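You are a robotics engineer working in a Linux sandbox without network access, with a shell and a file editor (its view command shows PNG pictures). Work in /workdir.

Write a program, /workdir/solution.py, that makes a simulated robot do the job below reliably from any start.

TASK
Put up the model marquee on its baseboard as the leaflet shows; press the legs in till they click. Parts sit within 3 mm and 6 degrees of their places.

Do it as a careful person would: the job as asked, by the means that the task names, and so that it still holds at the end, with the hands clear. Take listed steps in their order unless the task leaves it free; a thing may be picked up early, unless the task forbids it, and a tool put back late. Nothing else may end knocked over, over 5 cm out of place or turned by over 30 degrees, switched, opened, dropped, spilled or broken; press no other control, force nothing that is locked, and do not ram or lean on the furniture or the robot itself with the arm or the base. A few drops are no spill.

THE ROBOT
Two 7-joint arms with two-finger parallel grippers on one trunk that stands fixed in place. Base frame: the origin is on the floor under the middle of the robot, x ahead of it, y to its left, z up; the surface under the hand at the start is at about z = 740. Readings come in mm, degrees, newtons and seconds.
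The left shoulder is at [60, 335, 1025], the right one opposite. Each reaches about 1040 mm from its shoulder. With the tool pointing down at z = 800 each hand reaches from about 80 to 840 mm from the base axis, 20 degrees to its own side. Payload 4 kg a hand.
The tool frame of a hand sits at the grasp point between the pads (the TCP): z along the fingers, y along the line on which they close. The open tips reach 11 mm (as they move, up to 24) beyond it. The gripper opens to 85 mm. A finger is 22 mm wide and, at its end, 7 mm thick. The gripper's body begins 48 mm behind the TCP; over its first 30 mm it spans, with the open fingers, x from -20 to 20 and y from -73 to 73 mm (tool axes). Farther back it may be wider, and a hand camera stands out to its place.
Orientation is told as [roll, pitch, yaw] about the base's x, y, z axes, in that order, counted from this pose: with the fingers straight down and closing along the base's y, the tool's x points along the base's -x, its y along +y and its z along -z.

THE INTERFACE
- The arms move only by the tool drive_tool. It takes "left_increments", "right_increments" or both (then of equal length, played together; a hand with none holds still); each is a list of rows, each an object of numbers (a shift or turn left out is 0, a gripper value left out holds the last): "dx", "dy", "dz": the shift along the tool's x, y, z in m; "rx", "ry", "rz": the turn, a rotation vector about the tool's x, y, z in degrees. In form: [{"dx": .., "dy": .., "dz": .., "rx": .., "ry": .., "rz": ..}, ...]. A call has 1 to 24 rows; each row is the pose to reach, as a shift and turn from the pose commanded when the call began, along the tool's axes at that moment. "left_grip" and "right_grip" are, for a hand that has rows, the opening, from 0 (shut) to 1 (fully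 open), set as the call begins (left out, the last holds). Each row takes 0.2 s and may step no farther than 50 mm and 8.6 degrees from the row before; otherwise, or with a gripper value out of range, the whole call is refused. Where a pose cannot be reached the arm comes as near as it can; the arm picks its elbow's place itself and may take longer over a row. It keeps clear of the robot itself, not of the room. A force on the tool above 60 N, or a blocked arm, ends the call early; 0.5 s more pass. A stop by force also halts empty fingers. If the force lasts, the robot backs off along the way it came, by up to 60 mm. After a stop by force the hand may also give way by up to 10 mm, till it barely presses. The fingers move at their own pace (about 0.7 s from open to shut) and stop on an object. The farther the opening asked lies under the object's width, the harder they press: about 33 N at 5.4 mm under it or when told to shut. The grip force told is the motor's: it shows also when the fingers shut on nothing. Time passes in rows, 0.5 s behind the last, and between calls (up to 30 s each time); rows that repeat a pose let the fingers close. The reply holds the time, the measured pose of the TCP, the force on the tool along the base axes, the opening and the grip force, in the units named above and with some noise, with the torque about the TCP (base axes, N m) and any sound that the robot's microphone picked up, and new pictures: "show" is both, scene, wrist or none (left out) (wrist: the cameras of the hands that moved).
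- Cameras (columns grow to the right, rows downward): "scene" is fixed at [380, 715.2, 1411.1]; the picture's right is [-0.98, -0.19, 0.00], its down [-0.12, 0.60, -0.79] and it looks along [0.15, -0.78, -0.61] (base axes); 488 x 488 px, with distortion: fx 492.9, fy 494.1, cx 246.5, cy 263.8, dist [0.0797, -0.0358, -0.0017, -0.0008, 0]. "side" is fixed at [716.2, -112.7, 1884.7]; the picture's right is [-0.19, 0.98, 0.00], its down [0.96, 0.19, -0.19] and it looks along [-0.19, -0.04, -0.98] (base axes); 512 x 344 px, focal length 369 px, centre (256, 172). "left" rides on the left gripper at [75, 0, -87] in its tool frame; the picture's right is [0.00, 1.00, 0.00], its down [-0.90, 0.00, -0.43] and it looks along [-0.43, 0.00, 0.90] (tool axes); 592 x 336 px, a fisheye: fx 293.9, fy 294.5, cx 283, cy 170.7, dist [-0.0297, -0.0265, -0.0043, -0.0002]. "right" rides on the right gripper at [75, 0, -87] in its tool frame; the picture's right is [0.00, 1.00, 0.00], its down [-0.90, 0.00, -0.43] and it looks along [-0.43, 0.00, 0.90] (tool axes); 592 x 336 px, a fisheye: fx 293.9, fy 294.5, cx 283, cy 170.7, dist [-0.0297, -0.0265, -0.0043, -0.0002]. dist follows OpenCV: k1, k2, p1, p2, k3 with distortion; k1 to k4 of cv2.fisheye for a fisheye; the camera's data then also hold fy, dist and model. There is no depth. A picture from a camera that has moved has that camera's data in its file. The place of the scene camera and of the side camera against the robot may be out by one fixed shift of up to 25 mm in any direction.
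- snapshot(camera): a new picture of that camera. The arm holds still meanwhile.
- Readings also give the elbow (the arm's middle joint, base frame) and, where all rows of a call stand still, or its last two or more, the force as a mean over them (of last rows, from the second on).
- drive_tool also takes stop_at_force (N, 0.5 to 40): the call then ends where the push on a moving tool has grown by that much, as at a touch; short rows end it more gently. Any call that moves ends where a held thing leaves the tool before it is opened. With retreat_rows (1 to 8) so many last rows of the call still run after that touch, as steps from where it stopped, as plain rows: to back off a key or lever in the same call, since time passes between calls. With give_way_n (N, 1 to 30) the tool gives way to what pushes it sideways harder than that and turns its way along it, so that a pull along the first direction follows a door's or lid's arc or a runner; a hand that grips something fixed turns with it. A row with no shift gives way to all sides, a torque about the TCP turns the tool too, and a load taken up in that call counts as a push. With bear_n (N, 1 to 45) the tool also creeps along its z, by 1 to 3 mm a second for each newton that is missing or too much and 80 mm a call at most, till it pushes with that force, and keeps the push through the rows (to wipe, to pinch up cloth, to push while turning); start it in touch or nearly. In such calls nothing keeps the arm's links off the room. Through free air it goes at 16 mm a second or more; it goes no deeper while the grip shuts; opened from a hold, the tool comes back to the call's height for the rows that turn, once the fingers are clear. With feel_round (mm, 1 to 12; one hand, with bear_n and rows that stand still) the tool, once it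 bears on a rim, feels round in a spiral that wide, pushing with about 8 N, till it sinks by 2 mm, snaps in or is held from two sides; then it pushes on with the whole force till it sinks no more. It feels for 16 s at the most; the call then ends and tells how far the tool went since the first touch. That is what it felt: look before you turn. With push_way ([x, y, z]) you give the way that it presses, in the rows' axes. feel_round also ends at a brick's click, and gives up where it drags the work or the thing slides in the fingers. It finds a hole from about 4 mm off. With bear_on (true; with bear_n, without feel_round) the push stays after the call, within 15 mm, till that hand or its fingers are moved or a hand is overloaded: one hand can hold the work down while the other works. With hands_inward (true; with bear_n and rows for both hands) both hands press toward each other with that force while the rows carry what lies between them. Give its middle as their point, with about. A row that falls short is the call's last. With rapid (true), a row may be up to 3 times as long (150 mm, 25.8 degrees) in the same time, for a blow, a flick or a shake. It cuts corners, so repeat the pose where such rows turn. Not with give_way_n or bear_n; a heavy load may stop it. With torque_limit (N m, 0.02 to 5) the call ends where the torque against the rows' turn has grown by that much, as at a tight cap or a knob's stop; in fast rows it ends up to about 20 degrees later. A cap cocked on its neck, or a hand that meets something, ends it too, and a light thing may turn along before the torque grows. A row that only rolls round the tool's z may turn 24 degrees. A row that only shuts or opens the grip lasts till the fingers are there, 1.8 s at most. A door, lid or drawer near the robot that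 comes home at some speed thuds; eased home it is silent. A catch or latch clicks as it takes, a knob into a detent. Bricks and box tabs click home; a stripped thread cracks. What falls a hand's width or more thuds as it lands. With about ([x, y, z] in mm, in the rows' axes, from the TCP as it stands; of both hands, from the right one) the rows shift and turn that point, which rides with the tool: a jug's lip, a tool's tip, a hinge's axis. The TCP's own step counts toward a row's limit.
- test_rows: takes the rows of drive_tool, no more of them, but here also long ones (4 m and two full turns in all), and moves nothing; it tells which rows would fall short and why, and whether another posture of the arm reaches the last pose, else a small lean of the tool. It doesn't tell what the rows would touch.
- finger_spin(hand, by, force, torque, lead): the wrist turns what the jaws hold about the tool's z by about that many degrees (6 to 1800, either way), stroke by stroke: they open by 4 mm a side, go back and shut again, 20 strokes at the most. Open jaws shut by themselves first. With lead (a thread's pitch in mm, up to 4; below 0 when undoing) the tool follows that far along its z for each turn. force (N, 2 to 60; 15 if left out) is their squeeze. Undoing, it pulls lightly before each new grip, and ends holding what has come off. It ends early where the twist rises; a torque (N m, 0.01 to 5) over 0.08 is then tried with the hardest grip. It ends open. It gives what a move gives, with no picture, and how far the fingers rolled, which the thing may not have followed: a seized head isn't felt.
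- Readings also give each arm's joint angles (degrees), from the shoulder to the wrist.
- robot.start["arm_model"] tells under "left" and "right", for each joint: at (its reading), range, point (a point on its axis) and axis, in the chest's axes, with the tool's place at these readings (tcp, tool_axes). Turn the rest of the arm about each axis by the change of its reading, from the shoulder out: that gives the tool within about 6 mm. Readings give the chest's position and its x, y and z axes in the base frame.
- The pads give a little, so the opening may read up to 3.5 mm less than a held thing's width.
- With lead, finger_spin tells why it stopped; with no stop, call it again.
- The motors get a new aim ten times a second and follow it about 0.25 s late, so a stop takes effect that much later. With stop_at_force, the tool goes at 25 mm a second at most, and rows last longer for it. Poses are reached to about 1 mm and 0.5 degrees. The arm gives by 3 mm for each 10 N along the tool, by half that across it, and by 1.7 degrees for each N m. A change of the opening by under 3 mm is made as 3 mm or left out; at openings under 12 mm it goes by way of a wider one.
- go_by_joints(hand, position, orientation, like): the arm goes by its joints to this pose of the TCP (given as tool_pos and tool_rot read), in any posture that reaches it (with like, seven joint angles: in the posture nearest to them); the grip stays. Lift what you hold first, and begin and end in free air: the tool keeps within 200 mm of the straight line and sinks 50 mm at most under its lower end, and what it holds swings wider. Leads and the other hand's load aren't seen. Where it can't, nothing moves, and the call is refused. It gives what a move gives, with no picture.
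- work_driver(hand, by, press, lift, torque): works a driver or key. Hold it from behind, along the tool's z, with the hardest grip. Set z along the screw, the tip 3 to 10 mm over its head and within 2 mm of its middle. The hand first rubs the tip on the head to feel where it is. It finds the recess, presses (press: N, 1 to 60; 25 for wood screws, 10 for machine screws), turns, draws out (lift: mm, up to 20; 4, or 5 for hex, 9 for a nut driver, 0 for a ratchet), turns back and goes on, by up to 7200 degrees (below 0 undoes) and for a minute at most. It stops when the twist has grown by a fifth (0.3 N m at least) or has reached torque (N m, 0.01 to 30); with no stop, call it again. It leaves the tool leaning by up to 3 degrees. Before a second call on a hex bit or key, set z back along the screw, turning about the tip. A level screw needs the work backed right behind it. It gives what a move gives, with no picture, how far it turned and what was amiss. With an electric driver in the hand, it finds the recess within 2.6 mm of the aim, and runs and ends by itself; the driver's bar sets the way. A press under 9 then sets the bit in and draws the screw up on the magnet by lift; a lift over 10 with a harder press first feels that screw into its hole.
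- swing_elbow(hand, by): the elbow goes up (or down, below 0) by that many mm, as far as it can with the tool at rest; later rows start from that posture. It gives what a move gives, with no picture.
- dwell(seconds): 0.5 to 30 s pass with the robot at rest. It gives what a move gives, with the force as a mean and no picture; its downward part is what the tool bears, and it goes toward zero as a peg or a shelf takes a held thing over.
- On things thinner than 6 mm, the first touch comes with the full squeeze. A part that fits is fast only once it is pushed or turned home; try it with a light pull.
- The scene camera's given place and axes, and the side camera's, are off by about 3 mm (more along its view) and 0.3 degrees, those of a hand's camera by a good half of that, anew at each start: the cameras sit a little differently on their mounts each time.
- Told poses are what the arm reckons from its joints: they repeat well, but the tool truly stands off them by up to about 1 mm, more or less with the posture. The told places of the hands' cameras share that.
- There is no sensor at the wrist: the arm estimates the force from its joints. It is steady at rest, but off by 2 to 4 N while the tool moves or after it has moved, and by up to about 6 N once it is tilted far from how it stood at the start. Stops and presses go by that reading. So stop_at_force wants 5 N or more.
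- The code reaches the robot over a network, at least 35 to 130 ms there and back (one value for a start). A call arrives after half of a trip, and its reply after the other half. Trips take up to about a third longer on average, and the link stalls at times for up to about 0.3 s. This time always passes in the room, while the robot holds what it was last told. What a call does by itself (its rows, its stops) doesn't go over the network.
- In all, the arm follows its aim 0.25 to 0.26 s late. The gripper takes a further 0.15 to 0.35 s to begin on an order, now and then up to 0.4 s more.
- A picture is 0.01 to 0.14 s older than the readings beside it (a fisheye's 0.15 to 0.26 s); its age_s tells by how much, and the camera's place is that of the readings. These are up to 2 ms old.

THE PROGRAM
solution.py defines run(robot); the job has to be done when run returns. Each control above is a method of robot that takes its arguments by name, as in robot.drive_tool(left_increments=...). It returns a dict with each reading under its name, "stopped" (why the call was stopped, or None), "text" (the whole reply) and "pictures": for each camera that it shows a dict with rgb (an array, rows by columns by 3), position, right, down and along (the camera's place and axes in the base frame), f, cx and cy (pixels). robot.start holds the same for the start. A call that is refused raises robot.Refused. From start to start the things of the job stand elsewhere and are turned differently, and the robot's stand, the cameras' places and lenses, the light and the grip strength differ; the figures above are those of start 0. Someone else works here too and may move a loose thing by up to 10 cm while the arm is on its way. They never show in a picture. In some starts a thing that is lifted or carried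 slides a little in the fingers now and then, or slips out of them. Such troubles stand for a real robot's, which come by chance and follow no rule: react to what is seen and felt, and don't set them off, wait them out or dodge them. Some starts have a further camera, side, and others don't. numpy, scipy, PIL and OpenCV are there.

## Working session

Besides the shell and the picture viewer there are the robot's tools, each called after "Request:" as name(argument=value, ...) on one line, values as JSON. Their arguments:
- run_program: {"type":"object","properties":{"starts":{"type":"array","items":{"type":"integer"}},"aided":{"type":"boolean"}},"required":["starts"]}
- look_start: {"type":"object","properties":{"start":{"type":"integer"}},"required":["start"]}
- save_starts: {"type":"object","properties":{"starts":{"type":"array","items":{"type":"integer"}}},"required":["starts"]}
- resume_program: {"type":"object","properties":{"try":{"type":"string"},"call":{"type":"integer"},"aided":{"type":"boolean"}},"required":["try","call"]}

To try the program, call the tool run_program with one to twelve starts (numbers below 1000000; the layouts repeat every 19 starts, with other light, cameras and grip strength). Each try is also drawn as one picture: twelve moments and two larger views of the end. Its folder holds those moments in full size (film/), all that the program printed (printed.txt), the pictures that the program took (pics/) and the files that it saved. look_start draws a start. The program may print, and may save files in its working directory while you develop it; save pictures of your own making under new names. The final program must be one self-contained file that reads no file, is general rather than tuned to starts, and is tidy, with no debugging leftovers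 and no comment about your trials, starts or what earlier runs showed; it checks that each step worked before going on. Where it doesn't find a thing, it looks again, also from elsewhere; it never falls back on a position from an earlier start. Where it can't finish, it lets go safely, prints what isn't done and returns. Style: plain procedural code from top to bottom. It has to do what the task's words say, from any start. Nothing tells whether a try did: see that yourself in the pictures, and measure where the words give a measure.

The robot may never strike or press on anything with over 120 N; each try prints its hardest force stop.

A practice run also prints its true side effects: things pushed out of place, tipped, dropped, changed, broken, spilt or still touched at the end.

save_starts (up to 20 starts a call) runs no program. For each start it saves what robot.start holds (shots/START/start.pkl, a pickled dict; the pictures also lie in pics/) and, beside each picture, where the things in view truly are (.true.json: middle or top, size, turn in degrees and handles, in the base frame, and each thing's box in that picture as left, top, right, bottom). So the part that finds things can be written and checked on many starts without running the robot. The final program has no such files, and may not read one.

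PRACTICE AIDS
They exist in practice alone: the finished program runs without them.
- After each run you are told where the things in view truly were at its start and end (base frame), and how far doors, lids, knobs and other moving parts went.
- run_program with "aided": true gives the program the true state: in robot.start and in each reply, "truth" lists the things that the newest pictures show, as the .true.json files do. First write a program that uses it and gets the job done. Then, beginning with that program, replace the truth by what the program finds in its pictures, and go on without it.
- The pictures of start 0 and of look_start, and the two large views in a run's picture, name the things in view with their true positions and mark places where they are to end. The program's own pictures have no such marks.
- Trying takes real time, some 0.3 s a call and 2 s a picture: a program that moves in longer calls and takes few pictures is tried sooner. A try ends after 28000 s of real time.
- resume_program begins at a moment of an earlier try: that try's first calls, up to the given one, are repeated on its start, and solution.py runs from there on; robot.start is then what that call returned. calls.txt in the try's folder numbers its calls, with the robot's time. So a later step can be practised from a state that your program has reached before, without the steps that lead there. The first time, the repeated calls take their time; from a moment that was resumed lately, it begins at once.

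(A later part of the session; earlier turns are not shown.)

Request:
run_program(starts=[1011,213,217,228,232,236,247,251,255,270], aided=true)

```text
start 1011: the program crashed; ended at 474 s after 186 calls; force stops 0; side effects: model rail2 is still touched; picture: runs/024_start1011/film.png
truly, at the start (base frame, mm): model baseboard middle [680.0, -145.0, 757.0], turned -92.0 degrees; roof truss middle [695.0, 219.0, 792.0], turned -105.0 degrees; roof truss middle [681.0, 166.0, 792.0], turned -105.0 degrees; roof truss middle [667.0, 113.0, 792.0], turned -105.0 degrees; roof rail middle [438.0, -159.0, 760.0], turned -103.0 degrees; roof rail middle [470.0, -167.0, 760.0], turned -103.0 degrees; roof rail middle [502.0, -174.0, 760.0], turned -103.0 degrees; ball finial middle [711.0, -429.0, 755.0], turned 28.0 degrees; ball finial middle [409.0, -381.0, 755.0], turned -148.0 degrees; ball finial middle [475.0, -326.0, 755.0], turned -169.0 degrees; striped roof bay middle [590.0, -381.0, 780.0], turned -95.0 degrees; striped roof bay middle [567.0, -551.0, 780.0], turned -162.0 degrees; marquee leg middle [519.0, 139.0, 800.0], turned -93.0 degrees; marquee leg middle [516.0, 89.0, 800.0], turned -93.0 degrees; marquee leg middle [514.0, 39.0, 800.0], turned -93.0 degrees; marquee leg middle [469.0, 141.0, 800.0], turned -93.0 degrees
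truly, at the end (base frame, mm): model baseboard middle [680.0, -145.0, 757.0], turned -92.0 degrees; roof truss middle [685.0, -30.0, 895.0], turned -92.0 degrees; roof truss middle [681.0, -145.0, 895.0], turned -92.0 degrees; roof truss middle [676.0, -260.0, 895.0], turned -92.0 degrees; roof rail middle [438.0, -159.0, 760.0], turned -103.0 degrees; roof rail middle [470.0, -167.0, 760.0], turned -103.0 degrees; roof rail middle [755.0, -150.0, 927.0], turned -92.0 degrees; ball finial middle [711.0, -429.0, 755.0], turned 28.0 degrees; ball finial middle [409.0, -381.0, 755.0], turned -148.0 degrees; ball finial middle [475.0, -326.0, 755.0], turned -169.0 degrees; striped roof bay middle [590.0, -381.0, 780.0], turned -95.0 degrees; striped roof bay middle [567.0, -551.0, 780.0], turned -162.0 degrees; marquee leg middle [755.0, -148.0, 812.0], turned -139.0 degrees; marquee leg middle [760.0, -33.0, 812.0], turned -168.0 degrees; marquee leg middle [610.0, -27.0, 812.0], turned -105.0 degrees; marquee leg middle [750.0, -263.0, 812.0], turned 164.0 degrees
board lost

start 213: the program crashed; ended at 508 s after 200 calls; force stops 0; side effects: model rail1 is still touched; picture: runs/024_start213/film.png
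truly, at the start (base frame, mm): model baseboard middle [680.0, -145.0, 757.0], turned -92.0 degrees; roof truss middle [695.0, 219.0, 792.0], turned -105.0 degrees; roof truss middle [681.0, 166.0, 792.0], turned -105.0 degrees; roof truss middle [667.0, 113.0, 792.0], turned -105.0 degrees; roof rail middle [438.0, -159.0, 760.0], turned -103.0 degrees; roof rail middle [470.0, -167.0, 760.0], turned -103.0 degrees; roof rail middle [502.0, -174.0, 760.0], turned -103.0 degrees; ball finial middle [711.0, -429.0, 755.0], turned 28.0 degrees; ball finial middle [409.0, -381.0, 755.0], turned -148.0 degrees; ball finial middle [475.0, -326.0, 755.0], turned -169.0 degrees; striped roof bay middle [590.0, -381.0, 780.0], turned -95.0 degrees; striped roof bay middle [567.0, -551.0, 780.0], turned -162.0 degrees; marquee leg middle [519.0, 139.0, 800.0], turned -93.0 degrees; marquee leg middle [516.0, 89.0, 800.0], turned -93.0 degrees; marquee leg middle [514.0, 39.0, 800.0], turned -93.0 degrees; marquee leg middle [469.0, 141.0, 800.0], turned -93.0 degrees
truly, at the end (base frame, mm): model baseboard middle [680.0, -145.0, 757.0], turned -92.0 degrees; roof truss middle [685.0, -30.0, 895.0], turned -92.0 degrees; roof truss middle [681.0, -145.0, 895.0], turned -92.0 degrees; roof truss middle [676.0, -260.0, 895.0], turned -92.0 degrees; roof rail middle [438.0, -159.0, 760.0], turned -103.0 degrees; roof rail middle [605.0, -141.0, 928.0], turned -92.0 degrees; roof rail middle [755.0, -148.0, 880.0], turned -92.0 degrees; ball finial middle [711.0, -429.0, 755.0], turned 28.0 degrees; ball finial middle [409.0, -381.0, 755.0], turned -148.0 degrees; ball finial middle [475.0, -326.0, 755.0], turned -169.0 degrees; striped roof bay middle [590.0, -381.0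, 780.0], turned -95.0 degrees; striped roof bay middle [567.0, -551.0, 780.0], turned -162.0 degrees; marquee leg middle [755.0, -148.0, 812.0], turned -139.0 degrees; marquee leg middle [610.0, -27.0, 812.0], turned -107.0 degrees; marquee leg middle [750.0, -263.0, 812.0], turned 179.0 degrees; marquee leg middle [601.0, -257.0, 812.0], turned -121.0 degrees
passed

start 217: the program crashed; ended at 553 s after 217 calls; force stops 0; side effects: model rail1 is still touched; picture: runs/024_start217/film.png
truly, at the start (base frame, mm): model baseboard middle [684.0, -46.0, 757.0], turned -79.0 degrees; roof truss middle [638.0, 318.0, 792.0], turned -81.0 degrees; roof truss middle [647.0, 263.0, 792.0], turned -81.0 degrees; roof truss middle [656.0, 209.0, 792.0], turned -81.0 degrees; roof rail middle [456.0, -15.0, 760.0], turned -89.0 degrees; roof rail middle [489.0, -14.0, 760.0], turned -89.0 degrees; roof rail middle [522.0, -14.0, 760.0], turned -89.0 degrees; ball finial middle [816.0, -250.0, 755.0], turned -180.0 degrees; ball finial middle [423.0, -215.0, 755.0], turned -94.0 degrees; ball finial middle [651.0, -413.0, 755.0], turned 60.0 degrees; striped roof bay middle [635.0, -285.0, 780.0], turned -90.0 degrees; striped roof bay middle [534.0, -498.0, 780.0], turned 7.0 degrees; marquee leg middle [483.0, 288.0, 800.0], turned -101.0 degrees; marquee leg middle [474.0, 239.0, 800.0], turned -101.0 degrees; marquee leg middle [465.0, 190.0, 800.0], turned -101.0 degrees; marquee leg middle [434.0, 298.0, 800.0], turned -101.0 degrees
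truly, at the end (base frame, mm): model baseboard middle [684.0, -46.0, 757.0], turned -79.0 degrees; roof truss middle [662.0, 66.0, 895.0], turned -79.0 degrees; roof truss middle [685.0, -46.0, 895.0], turned -79.0 degrees; roof truss middle [707.0, -159.0, 895.0], turned -79.0 degrees; roof rail middle [758.0, -32.0, 880.0], turned -79.0 degrees; roof rail middle [611.0, -59.0, 927.0], turned -79.0 degrees; roof rail middle [522.0, -14.0, 760.0], turned -89.0 degrees; ball finial middle [816.0, -250.0, 755.0], turned -180.0 degrees; ball finial middle [423.0, -215.0, 755.0], turned -94.0 degrees; ball finial middle [651.0, -413.0, 755.0], turned 60.0 degrees; striped roof bay middle [635.0, -285.0, 780.0], turned -90.0 degrees; striped roof bay middle [534.0, -498.0, 780.0], turned 7.0 degrees; marquee leg middle [634.0, -174.0, 812.0], turned -77.0 degrees; marquee leg middle [611.0, -61.0, 812.0], turned -99.0 degrees; marquee leg middle [758.0, -32.0, 812.0], turned 178.0 degrees; marquee leg middle [588.0, 51.0, 812.0], turned -109.0 degrees
passed

start 228: the program crashed; ended at 491 s after 198 calls; force stops 0; side effects: model rail1 is still touched; picture: runs/024_start228/film.png
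truly, at the start (base frame, mm): model baseboard middle [654.0, -25.0, 757.0], turned -90.0 degrees; roof truss middle [717.0, 297.0, 792.0], turned -68.0 degrees; roof truss middle [738.0, 246.0, 792.0], turned -68.0 degrees; roof truss middle [758.0, 195.0, 792.0], turned -68.0 degrees; roof rail middle [430.0, -67.0, 760.0], turned -95.0 degrees; roof rail middle [463.0, -70.0, 760.0], turned -95.0 degrees; roof rail middle [496.0, -73.0, 760.0], turned -95.0 degrees; ball finial middle [381.0, -26.0, 755.0], turned 26.0 degrees; ball finial middle [451.0, -424.0, 755.0], turned -66.0 degrees; ball finial middle [531.0, -281.0, 755.0], turned 31.0 degrees; striped roof bay middle [654.0, -269.0, 780.0], turned -104.0 degrees; striped roof bay middle [741.0, -488.0, 780.0], turned -168.0 degrees; marquee leg middle [486.0, 228.0, 800.0], turned -94.0 degrees; marquee leg middle [483.0, 178.0, 800.0], turned -94.0 degrees; marquee leg middle [479.0, 128.0, 800.0], turned -94.0 degrees; marquee leg middle [437.0, 232.0, 800.0], turned -94.0 degrees
truly, at the end (base frame, mm): model baseboard middle [654.0, -25.0, 757.0], turned -90.0 degrees; roof truss middle [654.0, -140.0, 895.0], turned -90.0 degrees; roof truss middle [654.0, -25.0, 895.0], turned -90.0 degrees; roof truss middle [655.0, 90.0, 895.0], turned -90.0 degrees; roof rail middle [430.0, -67.0, 760.0], turned -95.0 degrees; roof rail middle [580.0, -26.0, 929.0], turned -90.0 degrees; roof rail middle [729.0, -26.0, 880.0], turned -90.0 degrees; ball finial middle [381.0, -26.0, 755.0], turned 26.0 degrees; ball finial middle [451.0, -424.0, 755.0], turned -66.0 degrees; ball finial middle [531.0, -281.0, 755.0], turned 31.0 degrees; striped roof bay middle [654.0, -269.0, 780.0], turned -104.0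 degrees; striped roof bay middle [741.0, -488.0, 780.0], turned -168.0 degrees; marquee leg middle [579.0, -140.0, 812.0], turned -63.0 degrees; marquee leg middle [579.0, 90.0, 812.0], turned -108.0 degrees; marquee leg middle [729.0, -25.0, 812.0], turned -46.0 degrees; marquee leg middle [579.0, -25.0, 812.0], turned -92.0 degrees
passed

start 232: the program crashed; ended at 613 s after 250 calls; force stops 0; side effects: model rail1 is still touched; picture: runs/024_start232/film.png
truly, at the start (base frame, mm): model baseboard middle [680.0, -145.0, 757.0], turned -92.0 degrees; roof truss middle [695.0, 219.0, 792.0], turned -105.0 degrees; roof truss middle [681.0, 166.0, 792.0], turned -105.0 degrees; roof truss middle [667.0, 113.0, 792.0], turned -105.0 degrees; roof rail middle [438.0, -159.0, 760.0], turned -103.0 degrees; roof rail middle [470.0, -167.0, 760.0], turned -103.0 degrees; roof rail middle [502.0, -174.0, 760.0], turned -103.0 degrees; ball finial middle [711.0, -429.0, 755.0], turned 28.0 degrees; ball finial middle [409.0, -381.0, 755.0], turned -148.0 degrees; ball finial middle [475.0, -326.0, 755.0], turned -169.0 degrees; striped roof bay middle [590.0, -381.0, 780.0], turned -95.0 degrees; striped roof bay middle [567.0, -551.0, 780.0], turned -162.0 degrees; marquee leg middle [519.0, 139.0, 800.0], turned -93.0 degrees; marquee leg middle [516.0, 89.0, 800.0], turned -93.0 degrees; marquee leg middle [514.0, 39.0, 800.0], turned -93.0 degrees; marquee leg middle [469.0, 141.0, 800.0], turned -93.0 degrees
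truly, at the end (base frame, mm): model baseboard middle [682.0, -144.0, 757.0], turned -93.0 degrees; roof truss middle [688.0, -29.0, 895.0], turned -93.0 degrees; roof truss middle [683.0, -144.0, 895.0], turned -93.0 degrees; roof truss middle [677.0, -259.0, 895.0], turned -93.0 degrees; roof rail middle [438.0, -159.0, 760.0], turned -103.0 degrees; roof rail middle [608.0, -141.0, 927.0], turned -93.0 degrees; roof rail middle [757.0, -147.0, 880.0], turned -92.0 degrees; ball finial middle [711.0, -429.0, 755.0], turned 28.0 degrees; ball finial middle [409.0, -381.0, 755.0], turned -148.0 degrees; ball finial middle [475.0, -326.0, 755.0], turned -169.0 degrees; striped roof bay middle [590.0, -381.0, 780.0], turned -95.0 degrees; striped roof bay middle [567.0, -551.0, 780.0], turned -162.0 degrees; marquee leg middle [757.0, -147.0, 812.0], turned -52.0 degrees; marquee leg middle [762.0, -32.0, 812.0], turned -168.0 degrees; marquee leg middle [612.0, -26.0, 812.0], turned -105.0 degrees; marquee leg middle [752.0, -262.0, 812.0], turned 163.0 degrees
passed

start 236: the program crashed; ended at 546 s after 208 calls; force stops 0; side effects: model rail1 is still touched; picture: runs/024_start236/film.png
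truly, at the start (base frame, mm): model baseboard middle [684.0, -47.0, 757.0], turned -79.0 degrees; roof truss middle [639.0, 317.0, 792.0], turned -81.0 degrees; roof truss middle [647.0, 263.0, 792.0], turned -81.0 degrees; roof truss middle [656.0, 209.0, 792.0], turned -81.0 degrees; roof rail middle [456.0, -15.0, 760.0], turned -89.0 degrees; roof rail middle [489.0, -15.0, 760.0], turned -89.0 degrees; roof rail middle [522.0, -14.0, 760.0], turned -89.0 degrees; ball finial middle [815.0, -250.0, 755.0], turned 180.0 degrees; ball finial middle [423.0, -215.0, 755.0], turned -94.0 degrees; ball finial middle [650.0, -414.0, 755.0], turned 60.0 degrees; striped roof bay middle [635.0, -285.0, 780.0], turned -90.0 degrees; striped roof bay middle [534.0, -499.0, 780.0], turned 7.0 degrees; marquee leg middle [483.0, 288.0, 800.0], turned -101.0 degrees; marquee leg middle [474.0, 239.0, 800.0], turned -101.0 degrees; marquee leg middle [465.0, 190.0, 800.0], turned -101.0 degrees; marquee leg middle [434.0, 298.0, 800.0], turned -101.0 degrees
truly, at the end (base frame, mm): model baseboard middle [684.0, -47.0, 757.0], turned -79.0 degrees; roof truss middle [662.0, 66.0, 895.0], turned -79.0 degrees; roof truss middle [685.0, -47.0, 895.0], turned -79.0 degrees; roof truss middle [707.0, -160.0, 895.0], turned -79.0 degrees; roof rail middle [758.0, -32.0, 880.0], turned -79.0 degrees; roof rail middle [611.0, -62.0, 927.0], turned -79.0 degrees; roof rail middle [522.0, -14.0, 760.0], turned -89.0 degrees; ball finial middle [815.0, -250.0, 755.0], turned 180.0 degrees; ball finial middle [423.0, -215.0, 755.0], turned -94.0 degrees; ball finial middle [650.0, -414.0, 755.0], turned 60.0 degrees; striped roof bay middle [635.0, -285.0, 780.0], turned -90.0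 degrees; striped roof bay middle [534.0, -499.0, 780.0], turned 7.0 degrees; marquee leg middle [634.0, -174.0, 812.0], turned -93.0 degrees; marquee leg middle [611.0, -61.0, 812.0], turned -95.0 degrees; marquee leg middle [758.0, -32.0, 812.0], turned 178.0 degrees; marquee leg middle [588.0, 51.0, 812.0], turned -108.0 degrees
passed

start 247: the program crashed; ended at 501 s after 199 calls; force stops 0; side effects: model rail1 is still touched; picture: runs/024_start247/film.png
truly, at the start (base frame, mm): model baseboard middle [654.0, -25.0, 757.0], turned -90.0 degrees; roof truss middle [717.0, 297.0, 792.0], turned -68.0 degrees; roof truss middle [737.0, 246.0, 792.0], turned -68.0 degrees; roof truss middle [758.0, 195.0, 792.0], turned -68.0 degrees; roof rail middle [430.0, -66.0, 760.0], turned -95.0 degrees; roof rail middle [463.0, -69.0, 760.0], turned -95.0 degrees; roof rail middle [496.0, -72.0, 760.0], turned -95.0 degrees; ball finial middle [381.0, -26.0, 755.0], turned 26.0 degrees; ball finial middle [451.0, -424.0, 755.0], turned -66.0 degrees; ball finial middle [531.0, -281.0, 755.0], turned 31.0 degrees; striped roof bay middle [655.0, -269.0, 780.0], turned -104.0 degrees; striped roof bay middle [741.0, -488.0, 780.0], turned -168.0 degrees; marquee leg middle [486.0, 228.0, 800.0], turned -94.0 degrees; marquee leg middle [483.0, 178.0, 800.0], turned -94.0 degrees; marquee leg middle [479.0, 129.0, 800.0], turned -94.0 degrees; marquee leg middle [437.0, 232.0, 800.0], turned -94.0 degrees
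truly, at the end (base frame, mm): model baseboard middle [654.0, -25.0, 757.0], turned -90.0 degrees; roof truss middle [654.0, -140.0, 895.0], turned -90.0 degrees; roof truss middle [654.0, -24.0, 895.0], turned -90.0 degrees; roof truss middle [654.0, 91.0, 895.0], turned -90.0 degrees; roof rail middle [430.0, -66.0, 760.0], turned -95.0 degrees; roof rail middle [578.0, -25.0, 927.0], turned -90.0 degrees; roof rail middle [729.0, -25.0, 880.0], turned -90.0 degrees; ball finial middle [381.0, -26.0, 755.0], turned 26.0 degrees; ball finial middle [531.0, -281.0, 755.0], turned 31.0 degrees; striped roof bay middle [655.0, -269.0, 780.0], turned -104.0 degrees; striped roof bay middle [741.0, -488.0, 780.0], turned -168.0 degrees; marquee leg middle [729.0, -25.0, 812.0], turned -46.0 degrees; marquee leg middle [579.0, -140.0, 812.0], turned -108.0 degrees; marquee leg middle [729.0, -140.0, 812.0], turned -179.0 degrees; marquee leg middle [729.0, 90.0, 812.0], turned -15.0 degrees; marquee leg middle [579.0, -25.0, 812.0], turned -120.0 degrees
passed

start 251: the program crashed; ended at 508 s after 201 calls; force stops 0; side effects: model rail1 is still touched; picture: runs/024_start251/film.png
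truly, at the start (base frame, mm): model baseboard middle [680.0, -145.0, 757.0], turned -92.0 degrees; roof truss middle [695.0, 219.0, 792.0], turned -105.0 degrees; roof truss middle [681.0, 166.0, 792.0], turned -105.0 degrees; roof truss middle [667.0, 112.0, 792.0], turned -105.0 degrees; roof rail middle [438.0, -159.0, 760.0], turned -103.0 degrees; roof rail middle [470.0, -167.0, 760.0], turned -103.0 degrees; roof rail middle [502.0, -174.0, 760.0], turned -103.0 degrees; ball finial middle [711.0, -429.0, 755.0], turned 28.0 degrees; ball finial middle [409.0, -381.0, 755.0], turned -148.0 degrees; ball finial middle [474.0, -326.0, 755.0], turned -169.0 degrees; striped roof bay middle [590.0, -381.0, 780.0], turned -95.0 degrees; striped roof bay middle [567.0, -552.0, 780.0], turned -162.0 degrees; marquee leg middle [519.0, 139.0, 800.0], turned -93.0 degrees; marquee leg middle [516.0, 89.0, 800.0], turned -93.0 degrees; marquee leg middle [514.0, 39.0, 800.0], turned -93.0 degrees; marquee leg middle [469.0, 141.0, 800.0], turned -93.0 degrees
truly, at the end (base frame, mm): model baseboard middle [680.0, -145.0, 757.0], turned -92.0 degrees; roof truss middle [685.0, -31.0, 895.0], turned -92.0 degrees; roof truss middle [680.0, -145.0, 895.0], turned -92.0 degrees; roof truss middle [676.0, -260.0, 895.0], turned -92.0 degrees; roof rail middle [438.0, -159.0, 760.0], turned -103.0 degrees; roof rail middle [606.0, -142.0, 928.0], turned -92.0 degrees; roof rail middle [755.0, -148.0, 880.0], turned -92.0 degrees; ball finial middle [711.0, -429.0, 755.0], turned 28.0 degrees; ball finial middle [409.0, -381.0, 755.0], turned -148.0 degrees; ball finial middle [474.0, -326.0, 755.0], turned -169.0 degrees; striped roof bay middle [590.0, -381.0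, 780.0], turned -95.0 degrees; striped roof bay middle [567.0, -552.0, 780.0], turned -162.0 degrees; marquee leg middle [755.0, -148.0, 812.0], turned -139.0 degrees; marquee leg middle [760.0, -33.0, 812.0], turned -169.0 degrees; marquee leg middle [610.0, -27.0, 812.0], turned -106.0 degrees; marquee leg middle [750.0, -263.0, 812.0], turned 179.0 degrees
passed

start 255: the program crashed; ended at 530 s after 206 calls; force stops 0; side effects: model rail1 is still touched; picture: runs/024_start255/film.png
truly, at the start (base frame, mm): model baseboard middle [684.0, -46.0, 757.0], turned -79.0 degrees; roof truss middle [638.0, 318.0, 792.0], turned -81.0 degrees; roof truss middle [647.0, 263.0, 792.0], turned -81.0 degrees; roof truss middle [656.0, 209.0, 792.0], turned -81.0 degrees; roof rail middle [456.0, -15.0, 760.0], turned -89.0 degrees; roof rail middle [489.0, -14.0, 760.0], turned -89.0 degrees; roof rail middle [522.0, -14.0, 760.0], turned -89.0 degrees; ball finial middle [816.0, -250.0, 755.0], turned -180.0 degrees; ball finial middle [423.0, -215.0, 755.0], turned -94.0 degrees; ball finial middle [651.0, -413.0, 755.0], turned 60.0 degrees; striped roof bay middle [635.0, -285.0, 780.0], turned -90.0 degrees; striped roof bay middle [534.0, -498.0, 780.0], turned 7.0 degrees; marquee leg middle [483.0, 288.0, 800.0], turned -101.0 degrees; marquee leg middle [474.0, 239.0, 800.0], turned -101.0 degrees; marquee leg middle [465.0, 190.0, 800.0], turned -101.0 degrees; marquee leg middle [434.0, 298.0, 800.0], turned -101.0 degrees
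truly, at the end (base frame, mm): model baseboard middle [684.0, -46.0, 757.0], turned -79.0 degrees; roof truss middle [662.0, 66.0, 895.0], turned -79.0 degrees; roof truss middle [685.0, -46.0, 895.0], turned -79.0 degrees; roof truss middle [707.0, -159.0, 895.0], turned -79.0 degrees; roof rail middle [758.0, -32.0, 880.0], turned -79.0 degrees; roof rail middle [611.0, -61.0, 926.0], turned 101.0 degrees; roof rail middle [522.0, -14.0, 760.0], turned -89.0 degrees; ball finial middle [816.0, -250.0, 755.0], turned -180.0 degrees; ball finial middle [423.0, -215.0, 755.0], turned -94.0 degrees; ball finial middle [651.0, -413.0, 755.0], turned 60.0 degrees; striped roof bay middle [635.0, -285.0, 780.0], turned -90.0 degrees; striped roof bay middle [534.0, -498.0, 780.0], turned 7.0 degrees; marquee leg middle [634.0, -174.0, 812.0], turned -78.0 degrees; marquee leg middle [781.0, -144.0, 812.0], turned -169.0 degrees; marquee leg middle [758.0, -31.0, 812.0], turned 178.0 degrees; marquee leg middle [611.0, -61.0, 812.0], turned -95.0 degrees
passed

start 270: the program crashed; ended at 499 s after 202 calls; force stops 0; side effects: model rail1 is still touched; picture: runs/024_start270/film.png
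truly, at the start (base frame, mm): model baseboard middle [680.0, -145.0, 757.0], turned -92.0 degrees; roof truss middle [695.0, 219.0, 792.0], turned -105.0 degrees; roof truss middle [681.0, 166.0, 792.0], turned -105.0 degrees; roof truss middle [667.0, 113.0, 792.0], turned -105.0 degrees; roof rail middle [438.0, -159.0, 760.0], turned -103.0 degrees; roof rail middle [470.0, -167.0, 760.0], turned -103.0 degrees; roof rail middle [502.0, -174.0, 760.0], turned -103.0 degrees; ball finial middle [711.0, -429.0, 755.0], turned 28.0 degrees; ball finial middle [409.0, -381.0, 755.0], turned -148.0 degrees; ball finial middle [475.0, -326.0, 755.0], turned -169.0 degrees; striped roof bay middle [590.0, -381.0, 780.0], turned -95.0 degrees; striped roof bay middle [567.0, -551.0, 780.0], turned -162.0 degrees; marquee leg middle [519.0, 139.0, 800.0], turned -93.0 degrees; marquee leg middle [516.0, 89.0, 800.0], turned -93.0 degrees; marquee leg middle [514.0, 39.0, 800.0], turned -93.0 degrees; marquee leg middle [469.0, 141.0, 800.0], turned -93.0 degrees
truly, at the end (base frame, mm): model baseboard middle [680.0, -145.0, 757.0], turned -92.0 degrees; roof truss middle [685.0, -30.0, 895.0], turned -92.0 degrees; roof truss middle [680.0, -145.0, 895.0], turned -92.0 degrees; roof truss middle [676.0, -260.0, 895.0], turned -92.0 degrees; roof rail middle [438.0, -159.0, 760.0], turned -103.0 degrees; roof rail middle [605.0, -143.0, 928.0], turned -92.0 degrees; roof rail middle [755.0, -148.0, 880.0], turned -92.0 degrees; ball finial middle [711.0, -429.0, 755.0], turned 28.0 degrees; ball finial middle [409.0, -381.0, 755.0], turned -148.0 degrees; ball finial middle [475.0, -326.0, 755.0], turned -169.0 degrees; striped roof bay middle [590.0, -381.0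, 780.0], turned -95.0 degrees; striped roof bay middle [567.0, -551.0, 780.0], turned -162.0 degrees; marquee leg middle [755.0, -148.0, 812.0], turned -140.0 degrees; marquee leg middle [760.0, -33.0, 812.0], turned -167.0 degrees; marquee leg middle [610.0, -27.0, 812.0], turned -105.0 degrees; marquee leg middle [751.0, -263.0, 812.0], turned 179.0 degrees
passed
```

```bash
cd /workdir; cp tmp/final1.py solution.py; for d in runs/024_*; do echo $d; grep -A9 "===== 9 rail" $d/dbg.txt | grep -E "=====|locate board|short" | cut -c1-130; done; echo; grep -E "=====|TROUBLE|hunt|gone|load[AB]!|detour|short ([6-9]|[1-9][0-9])\." runs/024_start232/dbg.txt | cut -c1-170;  grep -E "TROUBLE|hunt|gone|load[AB]!|detour|short ([6-9]|[1-9][0-9])\." runs/024_*/dbg.txt | grep -v start232 | cut -c10-170
```

```text
runs/024_start1011
[178] ===== 9 rail right direct 40 [-47.37   0.    26.23] 23 5.6 790
[186] locate board 0.46 0.33 0.25 [ 0.08  0.17 -0.37  0.05 -0.28  0.18]
runs/024_start213
[178] ===== 9 rail right direct 20 [-46.33   0.    22.38] 23 2.1 732
[186] locate board 0.53 0.66 0.54 [-0.25 -0.17 -0.92 -0.02 -0.15  0.09]
[188] short 2.7 [0.2 0.3 3.6] None
[191] locate board 0.53 0.69 0.6 [ 0.12  0.67  0.88  0.08 -0.02  0.02]
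runs/024_start217
[193] ===== 9 rail left direct 40 [-47.37   0.    26.23] 23 5.6 784
[202] locate board 0.47 0.6 0.61 [-0.7   1.06 -0.35  0.14  0.01 -0.04]
[204] short 2.4 [1.2 0.8 3.6] None
[207] locate board 0.47 0.59 0.6 [-0.55  0.01 -0.15 -0.01  0.06 -0.03]
runs/024_start228
[176] ===== 9 rail right direct 40 [-47.37   0.    26.23] 23 5.6 720
[184] locate board 0.46 0.59 0.53 [ 0.71 -0.01  0.35 -0.07 -0.29  0.08]
[186] short 1.8 [1.5 0.4 4.5] None
[189] locate board 0.5 0.6 0.56 [ 0.33 -0.02  0.15 -0.03 -0.03 -0.04]
runs/024_start232
[228] ===== 9 rail right direct 40 [-47.37   0.    26.23] 23 5.6 856
[236] locate board 0.48 0.36 0.29 [ 0.46  0.74  0.41  0.05 -0.18  0.11]
[238] short 2.5 [-0.7 -1.2  5.8] None
[241] locate board 0.52 0.59 0.55 [ 0.45  0.16  0.33 -0.01 -0.08  0.06]
runs/024_start236
[182] ===== 9 rail left direct 40 [-47.37   0.    26.23] 23 5.6 834
[192] locate board 0.46 0.6 0.61 [ 0.11 -0.18  0.05 -0.09 -0.05 -0.22]
[194] short 2.0 [-0.7  0.7  3.5] None
[197] locate board 0.47 0.6 0.62 [ 0.47 -0.05 -0.09 -0.02 -0.03  0.02]
runs/024_start247
[177] ===== 9 rail right direct 40 [-47.37   0.    26.23] 23 5.6 786
[185] locate board 0.48 0.57 0.51 [-0.15 -0.   -0.15 -0.11 -0.    0.13]
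[187] short 1.6 [ 0.6 -0.9  4.3] None
[190] locate board 0.5 0.59 0.55 [ 0.56  0.    0.24 -0.01 -0.07  0.01]
runs/024_start251
[179] ===== 9 rail right direct 20 [-46.33   0.    22.38] 23 2.1 790
[187] locate board 0.52 0.68 0.54 [-0.21  0.49  0.24  0.11 -0.14  0.04]
[189] short 1.9 [1.1 0.1 3.1] None
[192] locate board 0.52 0.68 0.61 [ 0.08  0.3   0.18  0.02 -0.03 -0.02]
runs/024_start255
[181] ===== 9 rail left direct 40 [-47.37   0.    26.23] 23 5.6 785
[190] locate board 0.48 0.61 0.62 [-0.62  0.84 -0.5   0.1   0.07 -0.05]
[192] short 3.7 [0.5 1.2 5.6] None
[195] locate board 0.52 0.6 0.61 [0.02 0.2  0.15 0.07 0.05 0.03]
runs/024_start270
[180] ===== 9 rail right direct 40 [-47.37   0.    26.23] 23 5.6 805
[188] locate board 0.48 0.58 0.52 [ 0.62 -0.47 -0.17 -0.01 -0.28 -0.01]
[190] short 1.6 [0.5 1.1 3. ] None
[193] locate board 0.52 0.6 0.57 [ 0.5   0.2  -0.03  0.02 -0.04 -0.  ]

[34] ===== 0 leg right direct 20 [ 3.42  0.   91.4 ] 27 0.6 254
[53] ===== 1 leg right direct 20 [ 3.42  0.   91.4 ] 27 0.6 327
[60] TROUBLE the leg slipped out of the fingers
[68] hunt leg 0.24 [654.84  -5.25 763.01] [ 0.05 -1.   -0.  ] [663.86 -33.57 760.77]
[68] ===== 1 leg right direct 60 [-22.19   0.    85.57] 27 8.3 377
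[91] ===== 2 leg right direct 10 [ 1.74  0.   91.85] 27 0.2 432
[106] ===== 3 leg right direct 0 [ 0.  0. 92.] 27 0.0 467
[121] ===== 4 leg right direct 0 [ 0.  0. 92.] 27 0.0 499
[136] ===== 5 leg right direct 0 [ 0.  0. 92.] 27 0.0 527
[151] ===== 6 truss right direct 30 [-6.75  0.   63.69] 29 1.7 632
[159] loadA! 0.28 0.48 [-1.25 -3.1  -1.27] 12.1
[159] loadB! 0.48 0.58 [-0.12 -5.72 -0.11] 12.1
[164] ===== 7 truss left direct 30 [-6.75  0.   63.69] 29 1.7 673
[191] hunt truss 0.38 [ 680.62 -142.85  802.06] [-0.  0.  1.] [ 682.47 -143.49  758.9 ]
[191] ===== 7 truss right direct 10 [ 1.74  0.   61.85] 29 0.2 758
[204] ===== 8 truss left direct 20 [ 3.42  0.   61.4 ] 29 0.6 789
[213] loadA! 0.19 0.36 [-2.13 -3.72 -0.03] 12.1
[213] loadB! 0.36 0.69 [  0.54 -12.51  -2.63] 12.1
[228] ===== 9 rail right direct 40 [-47.37   0.    26.23] 23 5.6 856
[241] ===== 10 rail right direct 0 [-40.   0.  22.] 23 1.1 909
start217/dbg.txt:[77] short 16.4 [-1.4  0.1 -0.8] stopped in row 7 
start217/dbg.txt:[165] loadB! 0.12 0.64 [  0.56 -15.58   2.78] 12.2
start217/dbg.txt:[202] loadA! 0.25 0.34 [0.75 0.39 1.01] 12.9
start217/dbg.txt:[202] loadB! 0.34 0.56 [ 0.69 -0.59  1.84] 12.9
start236/dbg.txt:[138] loadB! 0.13 0.47 [  0.37 -14.81   0.07] 12.0
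start236/dbg.txt:[166] loadA! 0.48 0.56 [-0.94 -0.47 -0.02] 12.0
```

```bash
cd /workdir && md5sum solution.py tmp/final1.py && wc solution.py && ls src dev && cat dev/final.sh
```

```text
1d962088f4328eb729ac90561953e948  solution.py
1d962088f4328eb729ac90561953e948  tmp/final1.py
 1846 10793 85761 solution.py
dev:
arm1.py
base.py
build.sh
c1.py
c2.py
c3.py
cal1.py
cal2.py
cal3.py
cal4.py
cams.pkl
cs.py
dbg.py
drop.py
ed.py
f1.py
f2.py
f3.py
fake.py
final.sh
g1.py
g2.py
h1.py
k1.py
k2.py
k3.py
l1.py
l2.py
lib.py
list.py
m1.py
mkresume.py
mnt.py
mont.py
mount5.pkl
mounts8.pkl
n1.py
n2.py
n3.py
n4.py
n5.py
n6.py
n7.py
n8.py
p1.py
q1.py
q2.py
q3.py
q4.py
q5.py
q6.py
r1.py
r10.py
r11.py
r2.py
r3.py
r4.py
r5.py
r6.py
r7.py
r8.py
r9.py
resume.py
st.py
stop6.py
t_err.py
t_survey.py

src:
a_geom.py
b_shapes.py
c_vision.py
d_find.py
d_hunt.py
e_motion.py
f_survey.py
g_plan.py
h_job.py
cd /workdir; cat src/*.py | grep -v -E '^\s*dbg\(|# dbg$' > solution.py; python3 -c "import solution"
```

```bash
cd /workdir && cat src/h_job.py
```

```text
# ---------------------------------------------------------------- handling the parts

ENTRY = {"leg": 16, "truss": 12, "rail": 22, "finial": 12, "bay": 35}  # how far above its seat a part can first touch


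def locate(thing, view):
    """Measures a thing that is in sight, along with its rack or what it carries. What is gone is booked as lost."""
    bodies = with_riders(thing.on or thing)
    if len(seen_edges(view, bodies)[0]) < 15 * len(bodies):
        return
    before = bodies[0].pose
    share = place_on_table(bodies, [view])
    dbg("locate", bodies[0].kind, round(share, 2), round(presence(bodies, [view]), 2), round(presence([thing], [view]), 2), step_between(before, bodies[0].pose))
    if share < (0.1 if bodies[0].kind in ROUND else 0.25) or is_gone(bodies[0], [view]):
        move(bodies, before @ inverse(bodies[0].pose))
        lose(bodies)
    elif is_gone(thing, [view]):
        lose([thing])
    if thing not in state["things"]:
        raise Trouble(f"the {thing.kind} is not where it was")


def grip(hand, part, grasp):
    """Closes the fingers on a part, and gives its pose in the tool frame."""
    goal = part.pose @ grasp.pose
    above = backed(goal, max(60, table_z() + 150 - goal[2, 3]))
    take_turn(hand)
    travel(hand, above if strain(hand, above) < 0.9 else backed(goal, 60), grasp.opening)
    locate(part, look(hand))
    if gap_between(goal, part.pose @ grasp.pose)[0] > 2:
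        follow(hand, [backed(part.pose @ grasp.pose, 60)])
    if lower(hand, part.pose @ grasp.pose) > 3:
        state["mishaps"].append(goal)
        give_up_on(hand, part, f"the fingers met something on their way to the {part.kind}")
    before = part.pose  # dbg
    fit([part], [look(hand)], (1, 1, 0.1, 0.1, 0.1, 1), (4, 3, 2, 2))
    dbg("close", step_between(before @ grasp.pose, part.pose @ grasp.pose))
    if max(gap_between(tool_pose(hand), part.pose @ grasp.pose)) > 1.5:
        lower(hand, part.pose @ grasp.pose)
    error = step_between(tool_pose(hand), part.pose @ grasp.pose)
    set_fingers(hand, 0)
    dbg("width", opening_of(hand))
    if not -3.5 < opening_of(hand) - grasp.width < 2:
        set_fingers(hand, grasp.opening)
        state["mishaps"].append(goal)
        give_up_on(hand, part, f"the fingers did not get the {part.kind}")
    return step_pose(error * (1, 0, 1, 0, 1, 0)) @ inverse(grasp.pose)


def withdraw(hand, distance=55):
    follow(hand, [backed(state["aim"][hand], distance)], stride=11)


def give_up_on(hand, part, reason):
    withdraw(hand)
    lose([part])
    raise Trouble(reason)


def pick(hand, part, grasp):
    state["load"][hand] = part, grip(hand, part, grasp)
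    state["things"].remove(part)
    part.on = part.seat = None
    withdraw(hand, 40)


def check_load(hand, view):
    """Notes the new pose of a held part that has slid in the fingers, a little or far.
    The round parts glint, so it takes clearer signs for them."""
    part, held = state["load"][hand]
    tool, load, caution = view["tool"], view["screens"][1], 1.25 if part.kind in ROUND else 1
    best = fit([load], [view], [0.5] * 6, (3, 2, 2))
    pads = tool @ shift(0, 0, 12)
    pads[:3, 2] = (backed(tool, 1) - tool)[:3, 3]
    pads[:3, 0] = np.cross(pads[:3, 1], pads[:3, 2])
    for steps in (steps_within(2, 0, 2, 0, 0, 0), steps_within(2, 0, 16, 0, 8, 0) - (0, 0, 11, 0, 0, 0)):
        load.pose = tool @ held
        line_up([load], [view], steps, pads)
        share = fit([load], [view], (1, 0.5, 1, 0.5, 1, 0.5), (3, 2, 2), pads)
        slide = step_between(pads, load.pose @ inverse(tool @ held) @ pads) * (1, 0, 1, 0, 1, 0)
        dbg("load" + "AB"[len(steps) > 30] + "!" * bool(share > caution * best + 0.08), round(best, 2), round(share, 2), slide[::2], opening_of(hand))
        if share > caution * best + 0.08:
            state["load"][hand] = part, inverse(tool) @ pads @ step_pose(slide) @ inverse(pads) @ tool @ held
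        best = max(best, share)


def tool_for(hand, pose):
    """The tool's pose that gives the held part a pose."""
    return pose @ inverse(state["load"][hand][1])


def release(hand, opening):
    unload(hand)
    set_fingers(hand, opening)
    withdraw(hand)


def set_down(hand, pose, opening):
    """Leaves the held part in a resting pose. It is looked for before it is used again."""
    part = state["load"][hand][0]
    travel(hand, raised(tool_for(hand, pose), 30))
    check_load(hand, look(hand))
    lower(hand, tool_for(hand, pose), stride=3)
    release(hand, opening)
    lose([part])


def put_aside(hand):
    """Frees a hand by leaving what it holds on a clear part of the table."""
    part, held = state["load"][hand]
    part.pose = tool_pose(hand) @ held
    grasp = Grasp(inverse(held), opening_of(hand), round(opening_of(hand) + 15), "moving", 0)
    take_turn(hand)
    for poses, height in itertools.product(resting_poses(part), (0, 5, 11)):
        ends = easiest(hand, part.kind, [raised(pose, height) for pose in poses], grasp, ceilings_for(hand, part))
        if ends:
            return set_down(hand, ends[0][1], grasp.opening)
    raise Trouble(f"there is no place to leave the {part.kind}")


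def insert(hand, board, place):
    """Lowers the held part into a place on the board, anew and a little aside where it does not go in."""
    kind = state["load"][hand][0].kind
    travel(hand, raised(tool_for(hand, board.pose @ place), ENTRY[kind] + 25))
    for nudge in (0, 0, 2, -2, 4, -4):
        view = look(hand)
        locate(board, view)
        check_load(hand, view)
        goal = tool_for(hand, board.pose @ place)
        goal = shift(*nudge * np.cross(goal[:3, 1], UP)) @ goal
        follow(hand, [raised(goal, ENTRY[kind] + 4)], stride=10)
        for force in (7, 12):
            short = lower(hand, raised(goal, -2), 2, force)
            dbg("short", round(short, 1), reading(hand, "wrist_force"), str(state["readings"]["stopped"])[:17])
            if short < 6:
                return goal
        check_load(hand, look(hand))
        if gap_between(tool_pose(hand), tool_for(hand, board.pose @ place))[0] < 4:
            return tool_pose(hand)
        follow(hand, [raised(goal, ENTRY[kind] + 25)], stride=8)
    raise Trouble(f"the {kind} does not go into its place")


def press(hand, goal, force):
    """Presses the leg in the fingers down till it clicks, and eases off. Gives whether it is home."""
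    push = 0
    for depth in (18, 25, 32, 40):
        if not state["clicked"] and tool_pose(hand)[2, 3] > goal[2, 3] - 7 and push < force - 6:
            lower(hand, raised(goal, -depth), 2, force - max(push, 0))
            push = reading(hand, "wrist_force")[2]
            dbg("pressed", depth, round(tool_pose(hand)[2, 3] - goal[2, 3], 1), reading(hand, "wrist_force"), state["clicked"])
    drive(hand, line_between(state["aim"][hand], raised(goal, tool_pose(hand)[2, 3] - goal[2, 3]), 8))
    return state["clicked"] or push > 32


# ---------------------------------------------------------------- the job

SEATS = ([("leg", shift(x, y, 18)) for y in EAVE_YS[::-1] for x in FRAME_XS]
         + [("truss", upright(x, 0, 113.7, 90)) for x in FRAME_XS[::-1]]
         + [("rail", shift(0, y, z)) for y, z in ((75, 135.7), (-75, 135.7), (0, 175.7))]
         + [("finial", shift(x, 0, 185.7)) for x in FRAME_XS]
         + [("bay", shift(x, 0, 125.3)) for x in (-57.5, 57.5)])


def misfit(part, target):
    """How far the part's worst corner is from where a pose has it."""
    corners = np.vstack(part.shape["corners"])
    return min(np.linalg.norm(carry_points(part.pose - target @ like, corners), axis=1).max()
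               for like in like_turns(part.kind))


def note_seats(board):
    """Books the parts that are seen in their seats. A leg counts only once it has been pressed home."""
    for seat, (kind, place) in enumerate(SEATS):
        for part in things_of(kind):
            if part.seat is None and misfit(part, board.pose @ place) < 4:
                if kind != "leg" or seat in state["pressed"]:
                    part.pose, part.on, part.seat = board.pose @ place, board, seat


def open_seats():
    return sorted(set(range(len(SEATS))) - {thing.seat for thing in state["things"]})


def check_seated(part, views):
    """Measures a part that should be in its seat, and books it as lost if it does not show there."""
    target = part.pose
    share = fit([part], views, [1] * 6)
    dbg("seated" + str(len(views)), part.kind, round(share, 2), round(presence([part], views), 2), round(misfit(part, target), 1))
    if share < (0.1 if part.kind in ROUND else 0.25) or is_gone(part, views) or misfit(part, target) > 4:
        lose([part])
    part.pose = target


def inspect(board, kinds):
    """Checks the built parts of some kinds from several sides."""
    parts = [part for part in with_riders(board) if part.kind in kinds]
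    views = examine(board.pose[:3, 3] + 120 * UP)
    place_on_table(with_riders(board), views)
    for part in parts:
        check_seated(part, views)


def build_in(hand, board, seat, place, opening):
    """Puts the held part into its seat, lets go and looks at it."""
    part = state["load"][hand][0]
    state["clicked"] = False
    state["pressed"].discard(seat)
    goal = insert(hand, board, place)
    if part.kind == "leg" and tilt_of(goal) > 145:
        press(hand, goal, 30)
    if state["clicked"]:
        state["pressed"].add(seat)
    release(hand, opening)
    view = look(hand)
    locate(board, view)
    part.pose, part.on = board.pose @ place, board
    if part.kind != "leg":
        check_seated(part, [view])


def plan_for(parts, targets, *uses):
    return plan_move(parts, targets, [grasp for grasp in grasps_of(parts[0].kind) if grasp.use in uses])


def press_home(leg, seat):
    """Presses a leg that stands in its socket, with the fingers round its pin and on its shoulder."""
    plan = plan_for([leg], [leg.pose], "pressing")
    if not plan:
        raise Trouble("no hand can press the leg")
    hand, _, grasp, leg.pose, _ = plan
    grip(hand, leg, grasp)
    state["clicked"] = False
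    if press(hand, state["aim"][hand], 40):
        state["pressed"].add(seat)
    set_fingers(hand, grasp.opening)
    withdraw(hand)


def push_along(part, hand, start, end):
    take_turn(hand)
    travel(hand, backed(start, 60), 0)
    if lower(hand, start) < 3:
        lower(hand, end, force=6)
    state["mishaps"].append(start)
    withdraw(hand)
    lose([part])


def most_in_the_way(part, others):
    """Which of some other parts has to go first to make room at a part. The marquee comes down from the top."""
    near, gaps = KDTree(skin_points([part])[:, :2]), {}
    for other in others:
        points = skin_points([other])
        gaps[other] = (near.query(points[:, :2])[0] - np.clip(points[:, 2] - middle_of(part)[2], -60, 80)).min()
    close = [other for other in others if gaps[other] < 25]
    nearest = min([other for other in close if other.seat is None] or close, key=gaps.get, default=None)
    if nearest is None or nearest.seat is None:
        return nearest
    latest = max((other for other in others if other.seat is not None), key=lambda other: other.seat)
    return nearest if nearest.kind == latest.kind else latest


def bring_into_the_open(part, waiting=()):
    """Moves a part to where a better grasp is possible, if need be after the parts that keep the hands from it."""
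    for _ in SEATS:
        detours = (plan_for([part], poses, "building", "moving") for poses in resting_poses(part))
        detour = next(filter(None, detours), None)
        if detour:
            hand, _, grasp, part.pose, end = detour
            dbg("=====", "-", part.kind, hand, "detour", round(180 - tilt_of(part.pose @ grasp.pose)), round(180 - tilt_of(end @ grasp.pose)), grasp.pose[:3, 3], grasp.width, grasp.opening, round(grasp.cost, 1), end[:3, 2:].T.ravel())
            pick(hand, part, grasp)
            set_down(hand, end, grasp.opening)
            return
        push = part.seat is None and plan_push(part)
        if push:
            dbg("=====", "-", part.kind, push[0], "detour push", push[1][:3, 3], push[2][:3, 3])
            push_along(part, *push)
            return
        waiting = {*waiting, part, *(leg for leg in things_of("leg") if leg.seat is not None)}
        movable = [thing for thing in state["things"] if thing.kind in RESTS and thing not in waiting]
        other = most_in_the_way(part, movable)
        if not other:
            break
        bring_into_the_open(other, waiting)
        search()
        if part not in state["things"]:
            return
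    state["dead_ends"] += 1
    lose([part])
    raise Trouble(f"no hand can get at the {part.kind}")


def advance(board, seat):
    """Takes one step towards filling a seat. Parts that lie on or beside the board are dealt with first."""
    kind, place = SEATS[seat]
    target = board.pose @ place
    loose = [part for part in state["things"] if part.kind in RESTS and part.seat is None]
    wanted = [part for part in loose if part.kind == kind]
    for part in wanted:
        if kind == "leg" and misfit(part, target) < 9:
            return press_home(part, seat)
    on_board = sorted((part for part in loose if lies_over(part, board, 5)), key=lambda part: middle_of(part)[2])
    strays = [part for part in wanted if not part.on and (tilt_of(part.pose) > 20 or lies_over(part, board, 80))]
    parts = on_board[-1:] or strays or wanted
    if not parts:
        lose([Thing(kind, SHAPES[kind], target)])
        raise Trouble(f"no {kind} is to be seen")
    plan = parts[0].kind == kind and plan_for(parts, [target], "building")
    if not plan:
        return bring_into_the_open(parts[0])
    hand, part, grasp, part.pose, end = plan
    dbg("=====", seat, kind, hand, "direct", round(180 - tilt_of(grasp.pose)), grasp.pose[:3, 3], grasp.opening, round(grasp.cost, 1))
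    place = inverse(board.pose) @ end
    pick(hand, part, grasp)
    return build_in(hand, board, seat, place, grasp.opening)


def build():
    """Fills the seats in the leaflet's order, and puts right what goes wrong on the way."""
    board, = things_of("board")
    tries = collections.Counter()
    while open_seats() and tries[open_seats()[0]] < 12 and state["dead_ends"] < 3:
        tries[open_seats()[0]] += 1
        try:
            if state["lost"]:
                search()
            if board not in state["things"]:
                return
            for hand in HANDS:
                if state["load"][hand]:
                    put_aside(hand)
            note_seats(board)
            for seat in open_seats()[:1] if not state["lost"] else []:
                advance(board, seat)
                note_seats(board)
                kind = SEATS[seat][0]
                if kind != "leg" and all(SEATS[other][0] != kind for other in open_seats()):
                    inspect(board, (kind, "finial"))
        except Trouble as trouble:
            dbg("TROUBLE", trouble)
            print(f"Trying again, as {trouble}.")


def clear_hand(hand):
    """Puts down what a hand still holds, and moves it away from the work."""
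    try:
        if state["load"][hand]:
            put_aside(hand)
    except Trouble:
        if state["load"][hand]:
            lower(hand, raised(state["aim"][hand], table_z() - tool_pose(hand)[2, 3]))
            release(hand, opening_of(hand) + 10)
    park(hand)


def begin(robot):
    state.update(robot=robot, readings=robot.start, table=Thing("table", {}, shift(0, 0, TABLE_Z)), things=[], lost=[],
                 mishaps=[], dead_ends=0, pressed=set(), clicked=False, shoulder={}, aim={}, load={}, mount={})
    for hand in HANDS:
        state["shoulder"][hand] = np.add(robot.start["arm_model"][hand]["point"][1], robot.start["chest position"])
        state["aim"][hand], state["load"][hand] = tool_pose(hand), None


def report():
    missing = collections.Counter(SEATS[seat][0] for seat in open_seats())
    if missing:
        print("Not done. Parts not in place: " + ", ".join(f"{kind} x {count}" for kind, count in missing.items()))
    else:
        print("The marquee is up.")


def run(robot):
    begin(robot)
    try:
        take_stock()
        build()
    except Exception as trouble:  # whatever has ended the work, the hands are still to be cleared
        print(f"Stopping: {trouble}.")
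    for hand in HANDS:
        try:
            clear_hand(hand)
        except Trouble as trouble:
            print(f"The {hand} hand is not clear, as {trouble}.")
    report()
```

```bash
cd /workdir && ls runs | tail -15 && sed -n 150,215p runs/024_start232/dbg.txt 2>/dev/null | cut -c1-230
```

```text
023_start1017
023_start1018
023_start1019
023_start1020
023_start1021
024_start1011
024_start213
024_start217
024_start228
024_start232
024_start236
024_start247
024_start251
024_start255
024_start270
```

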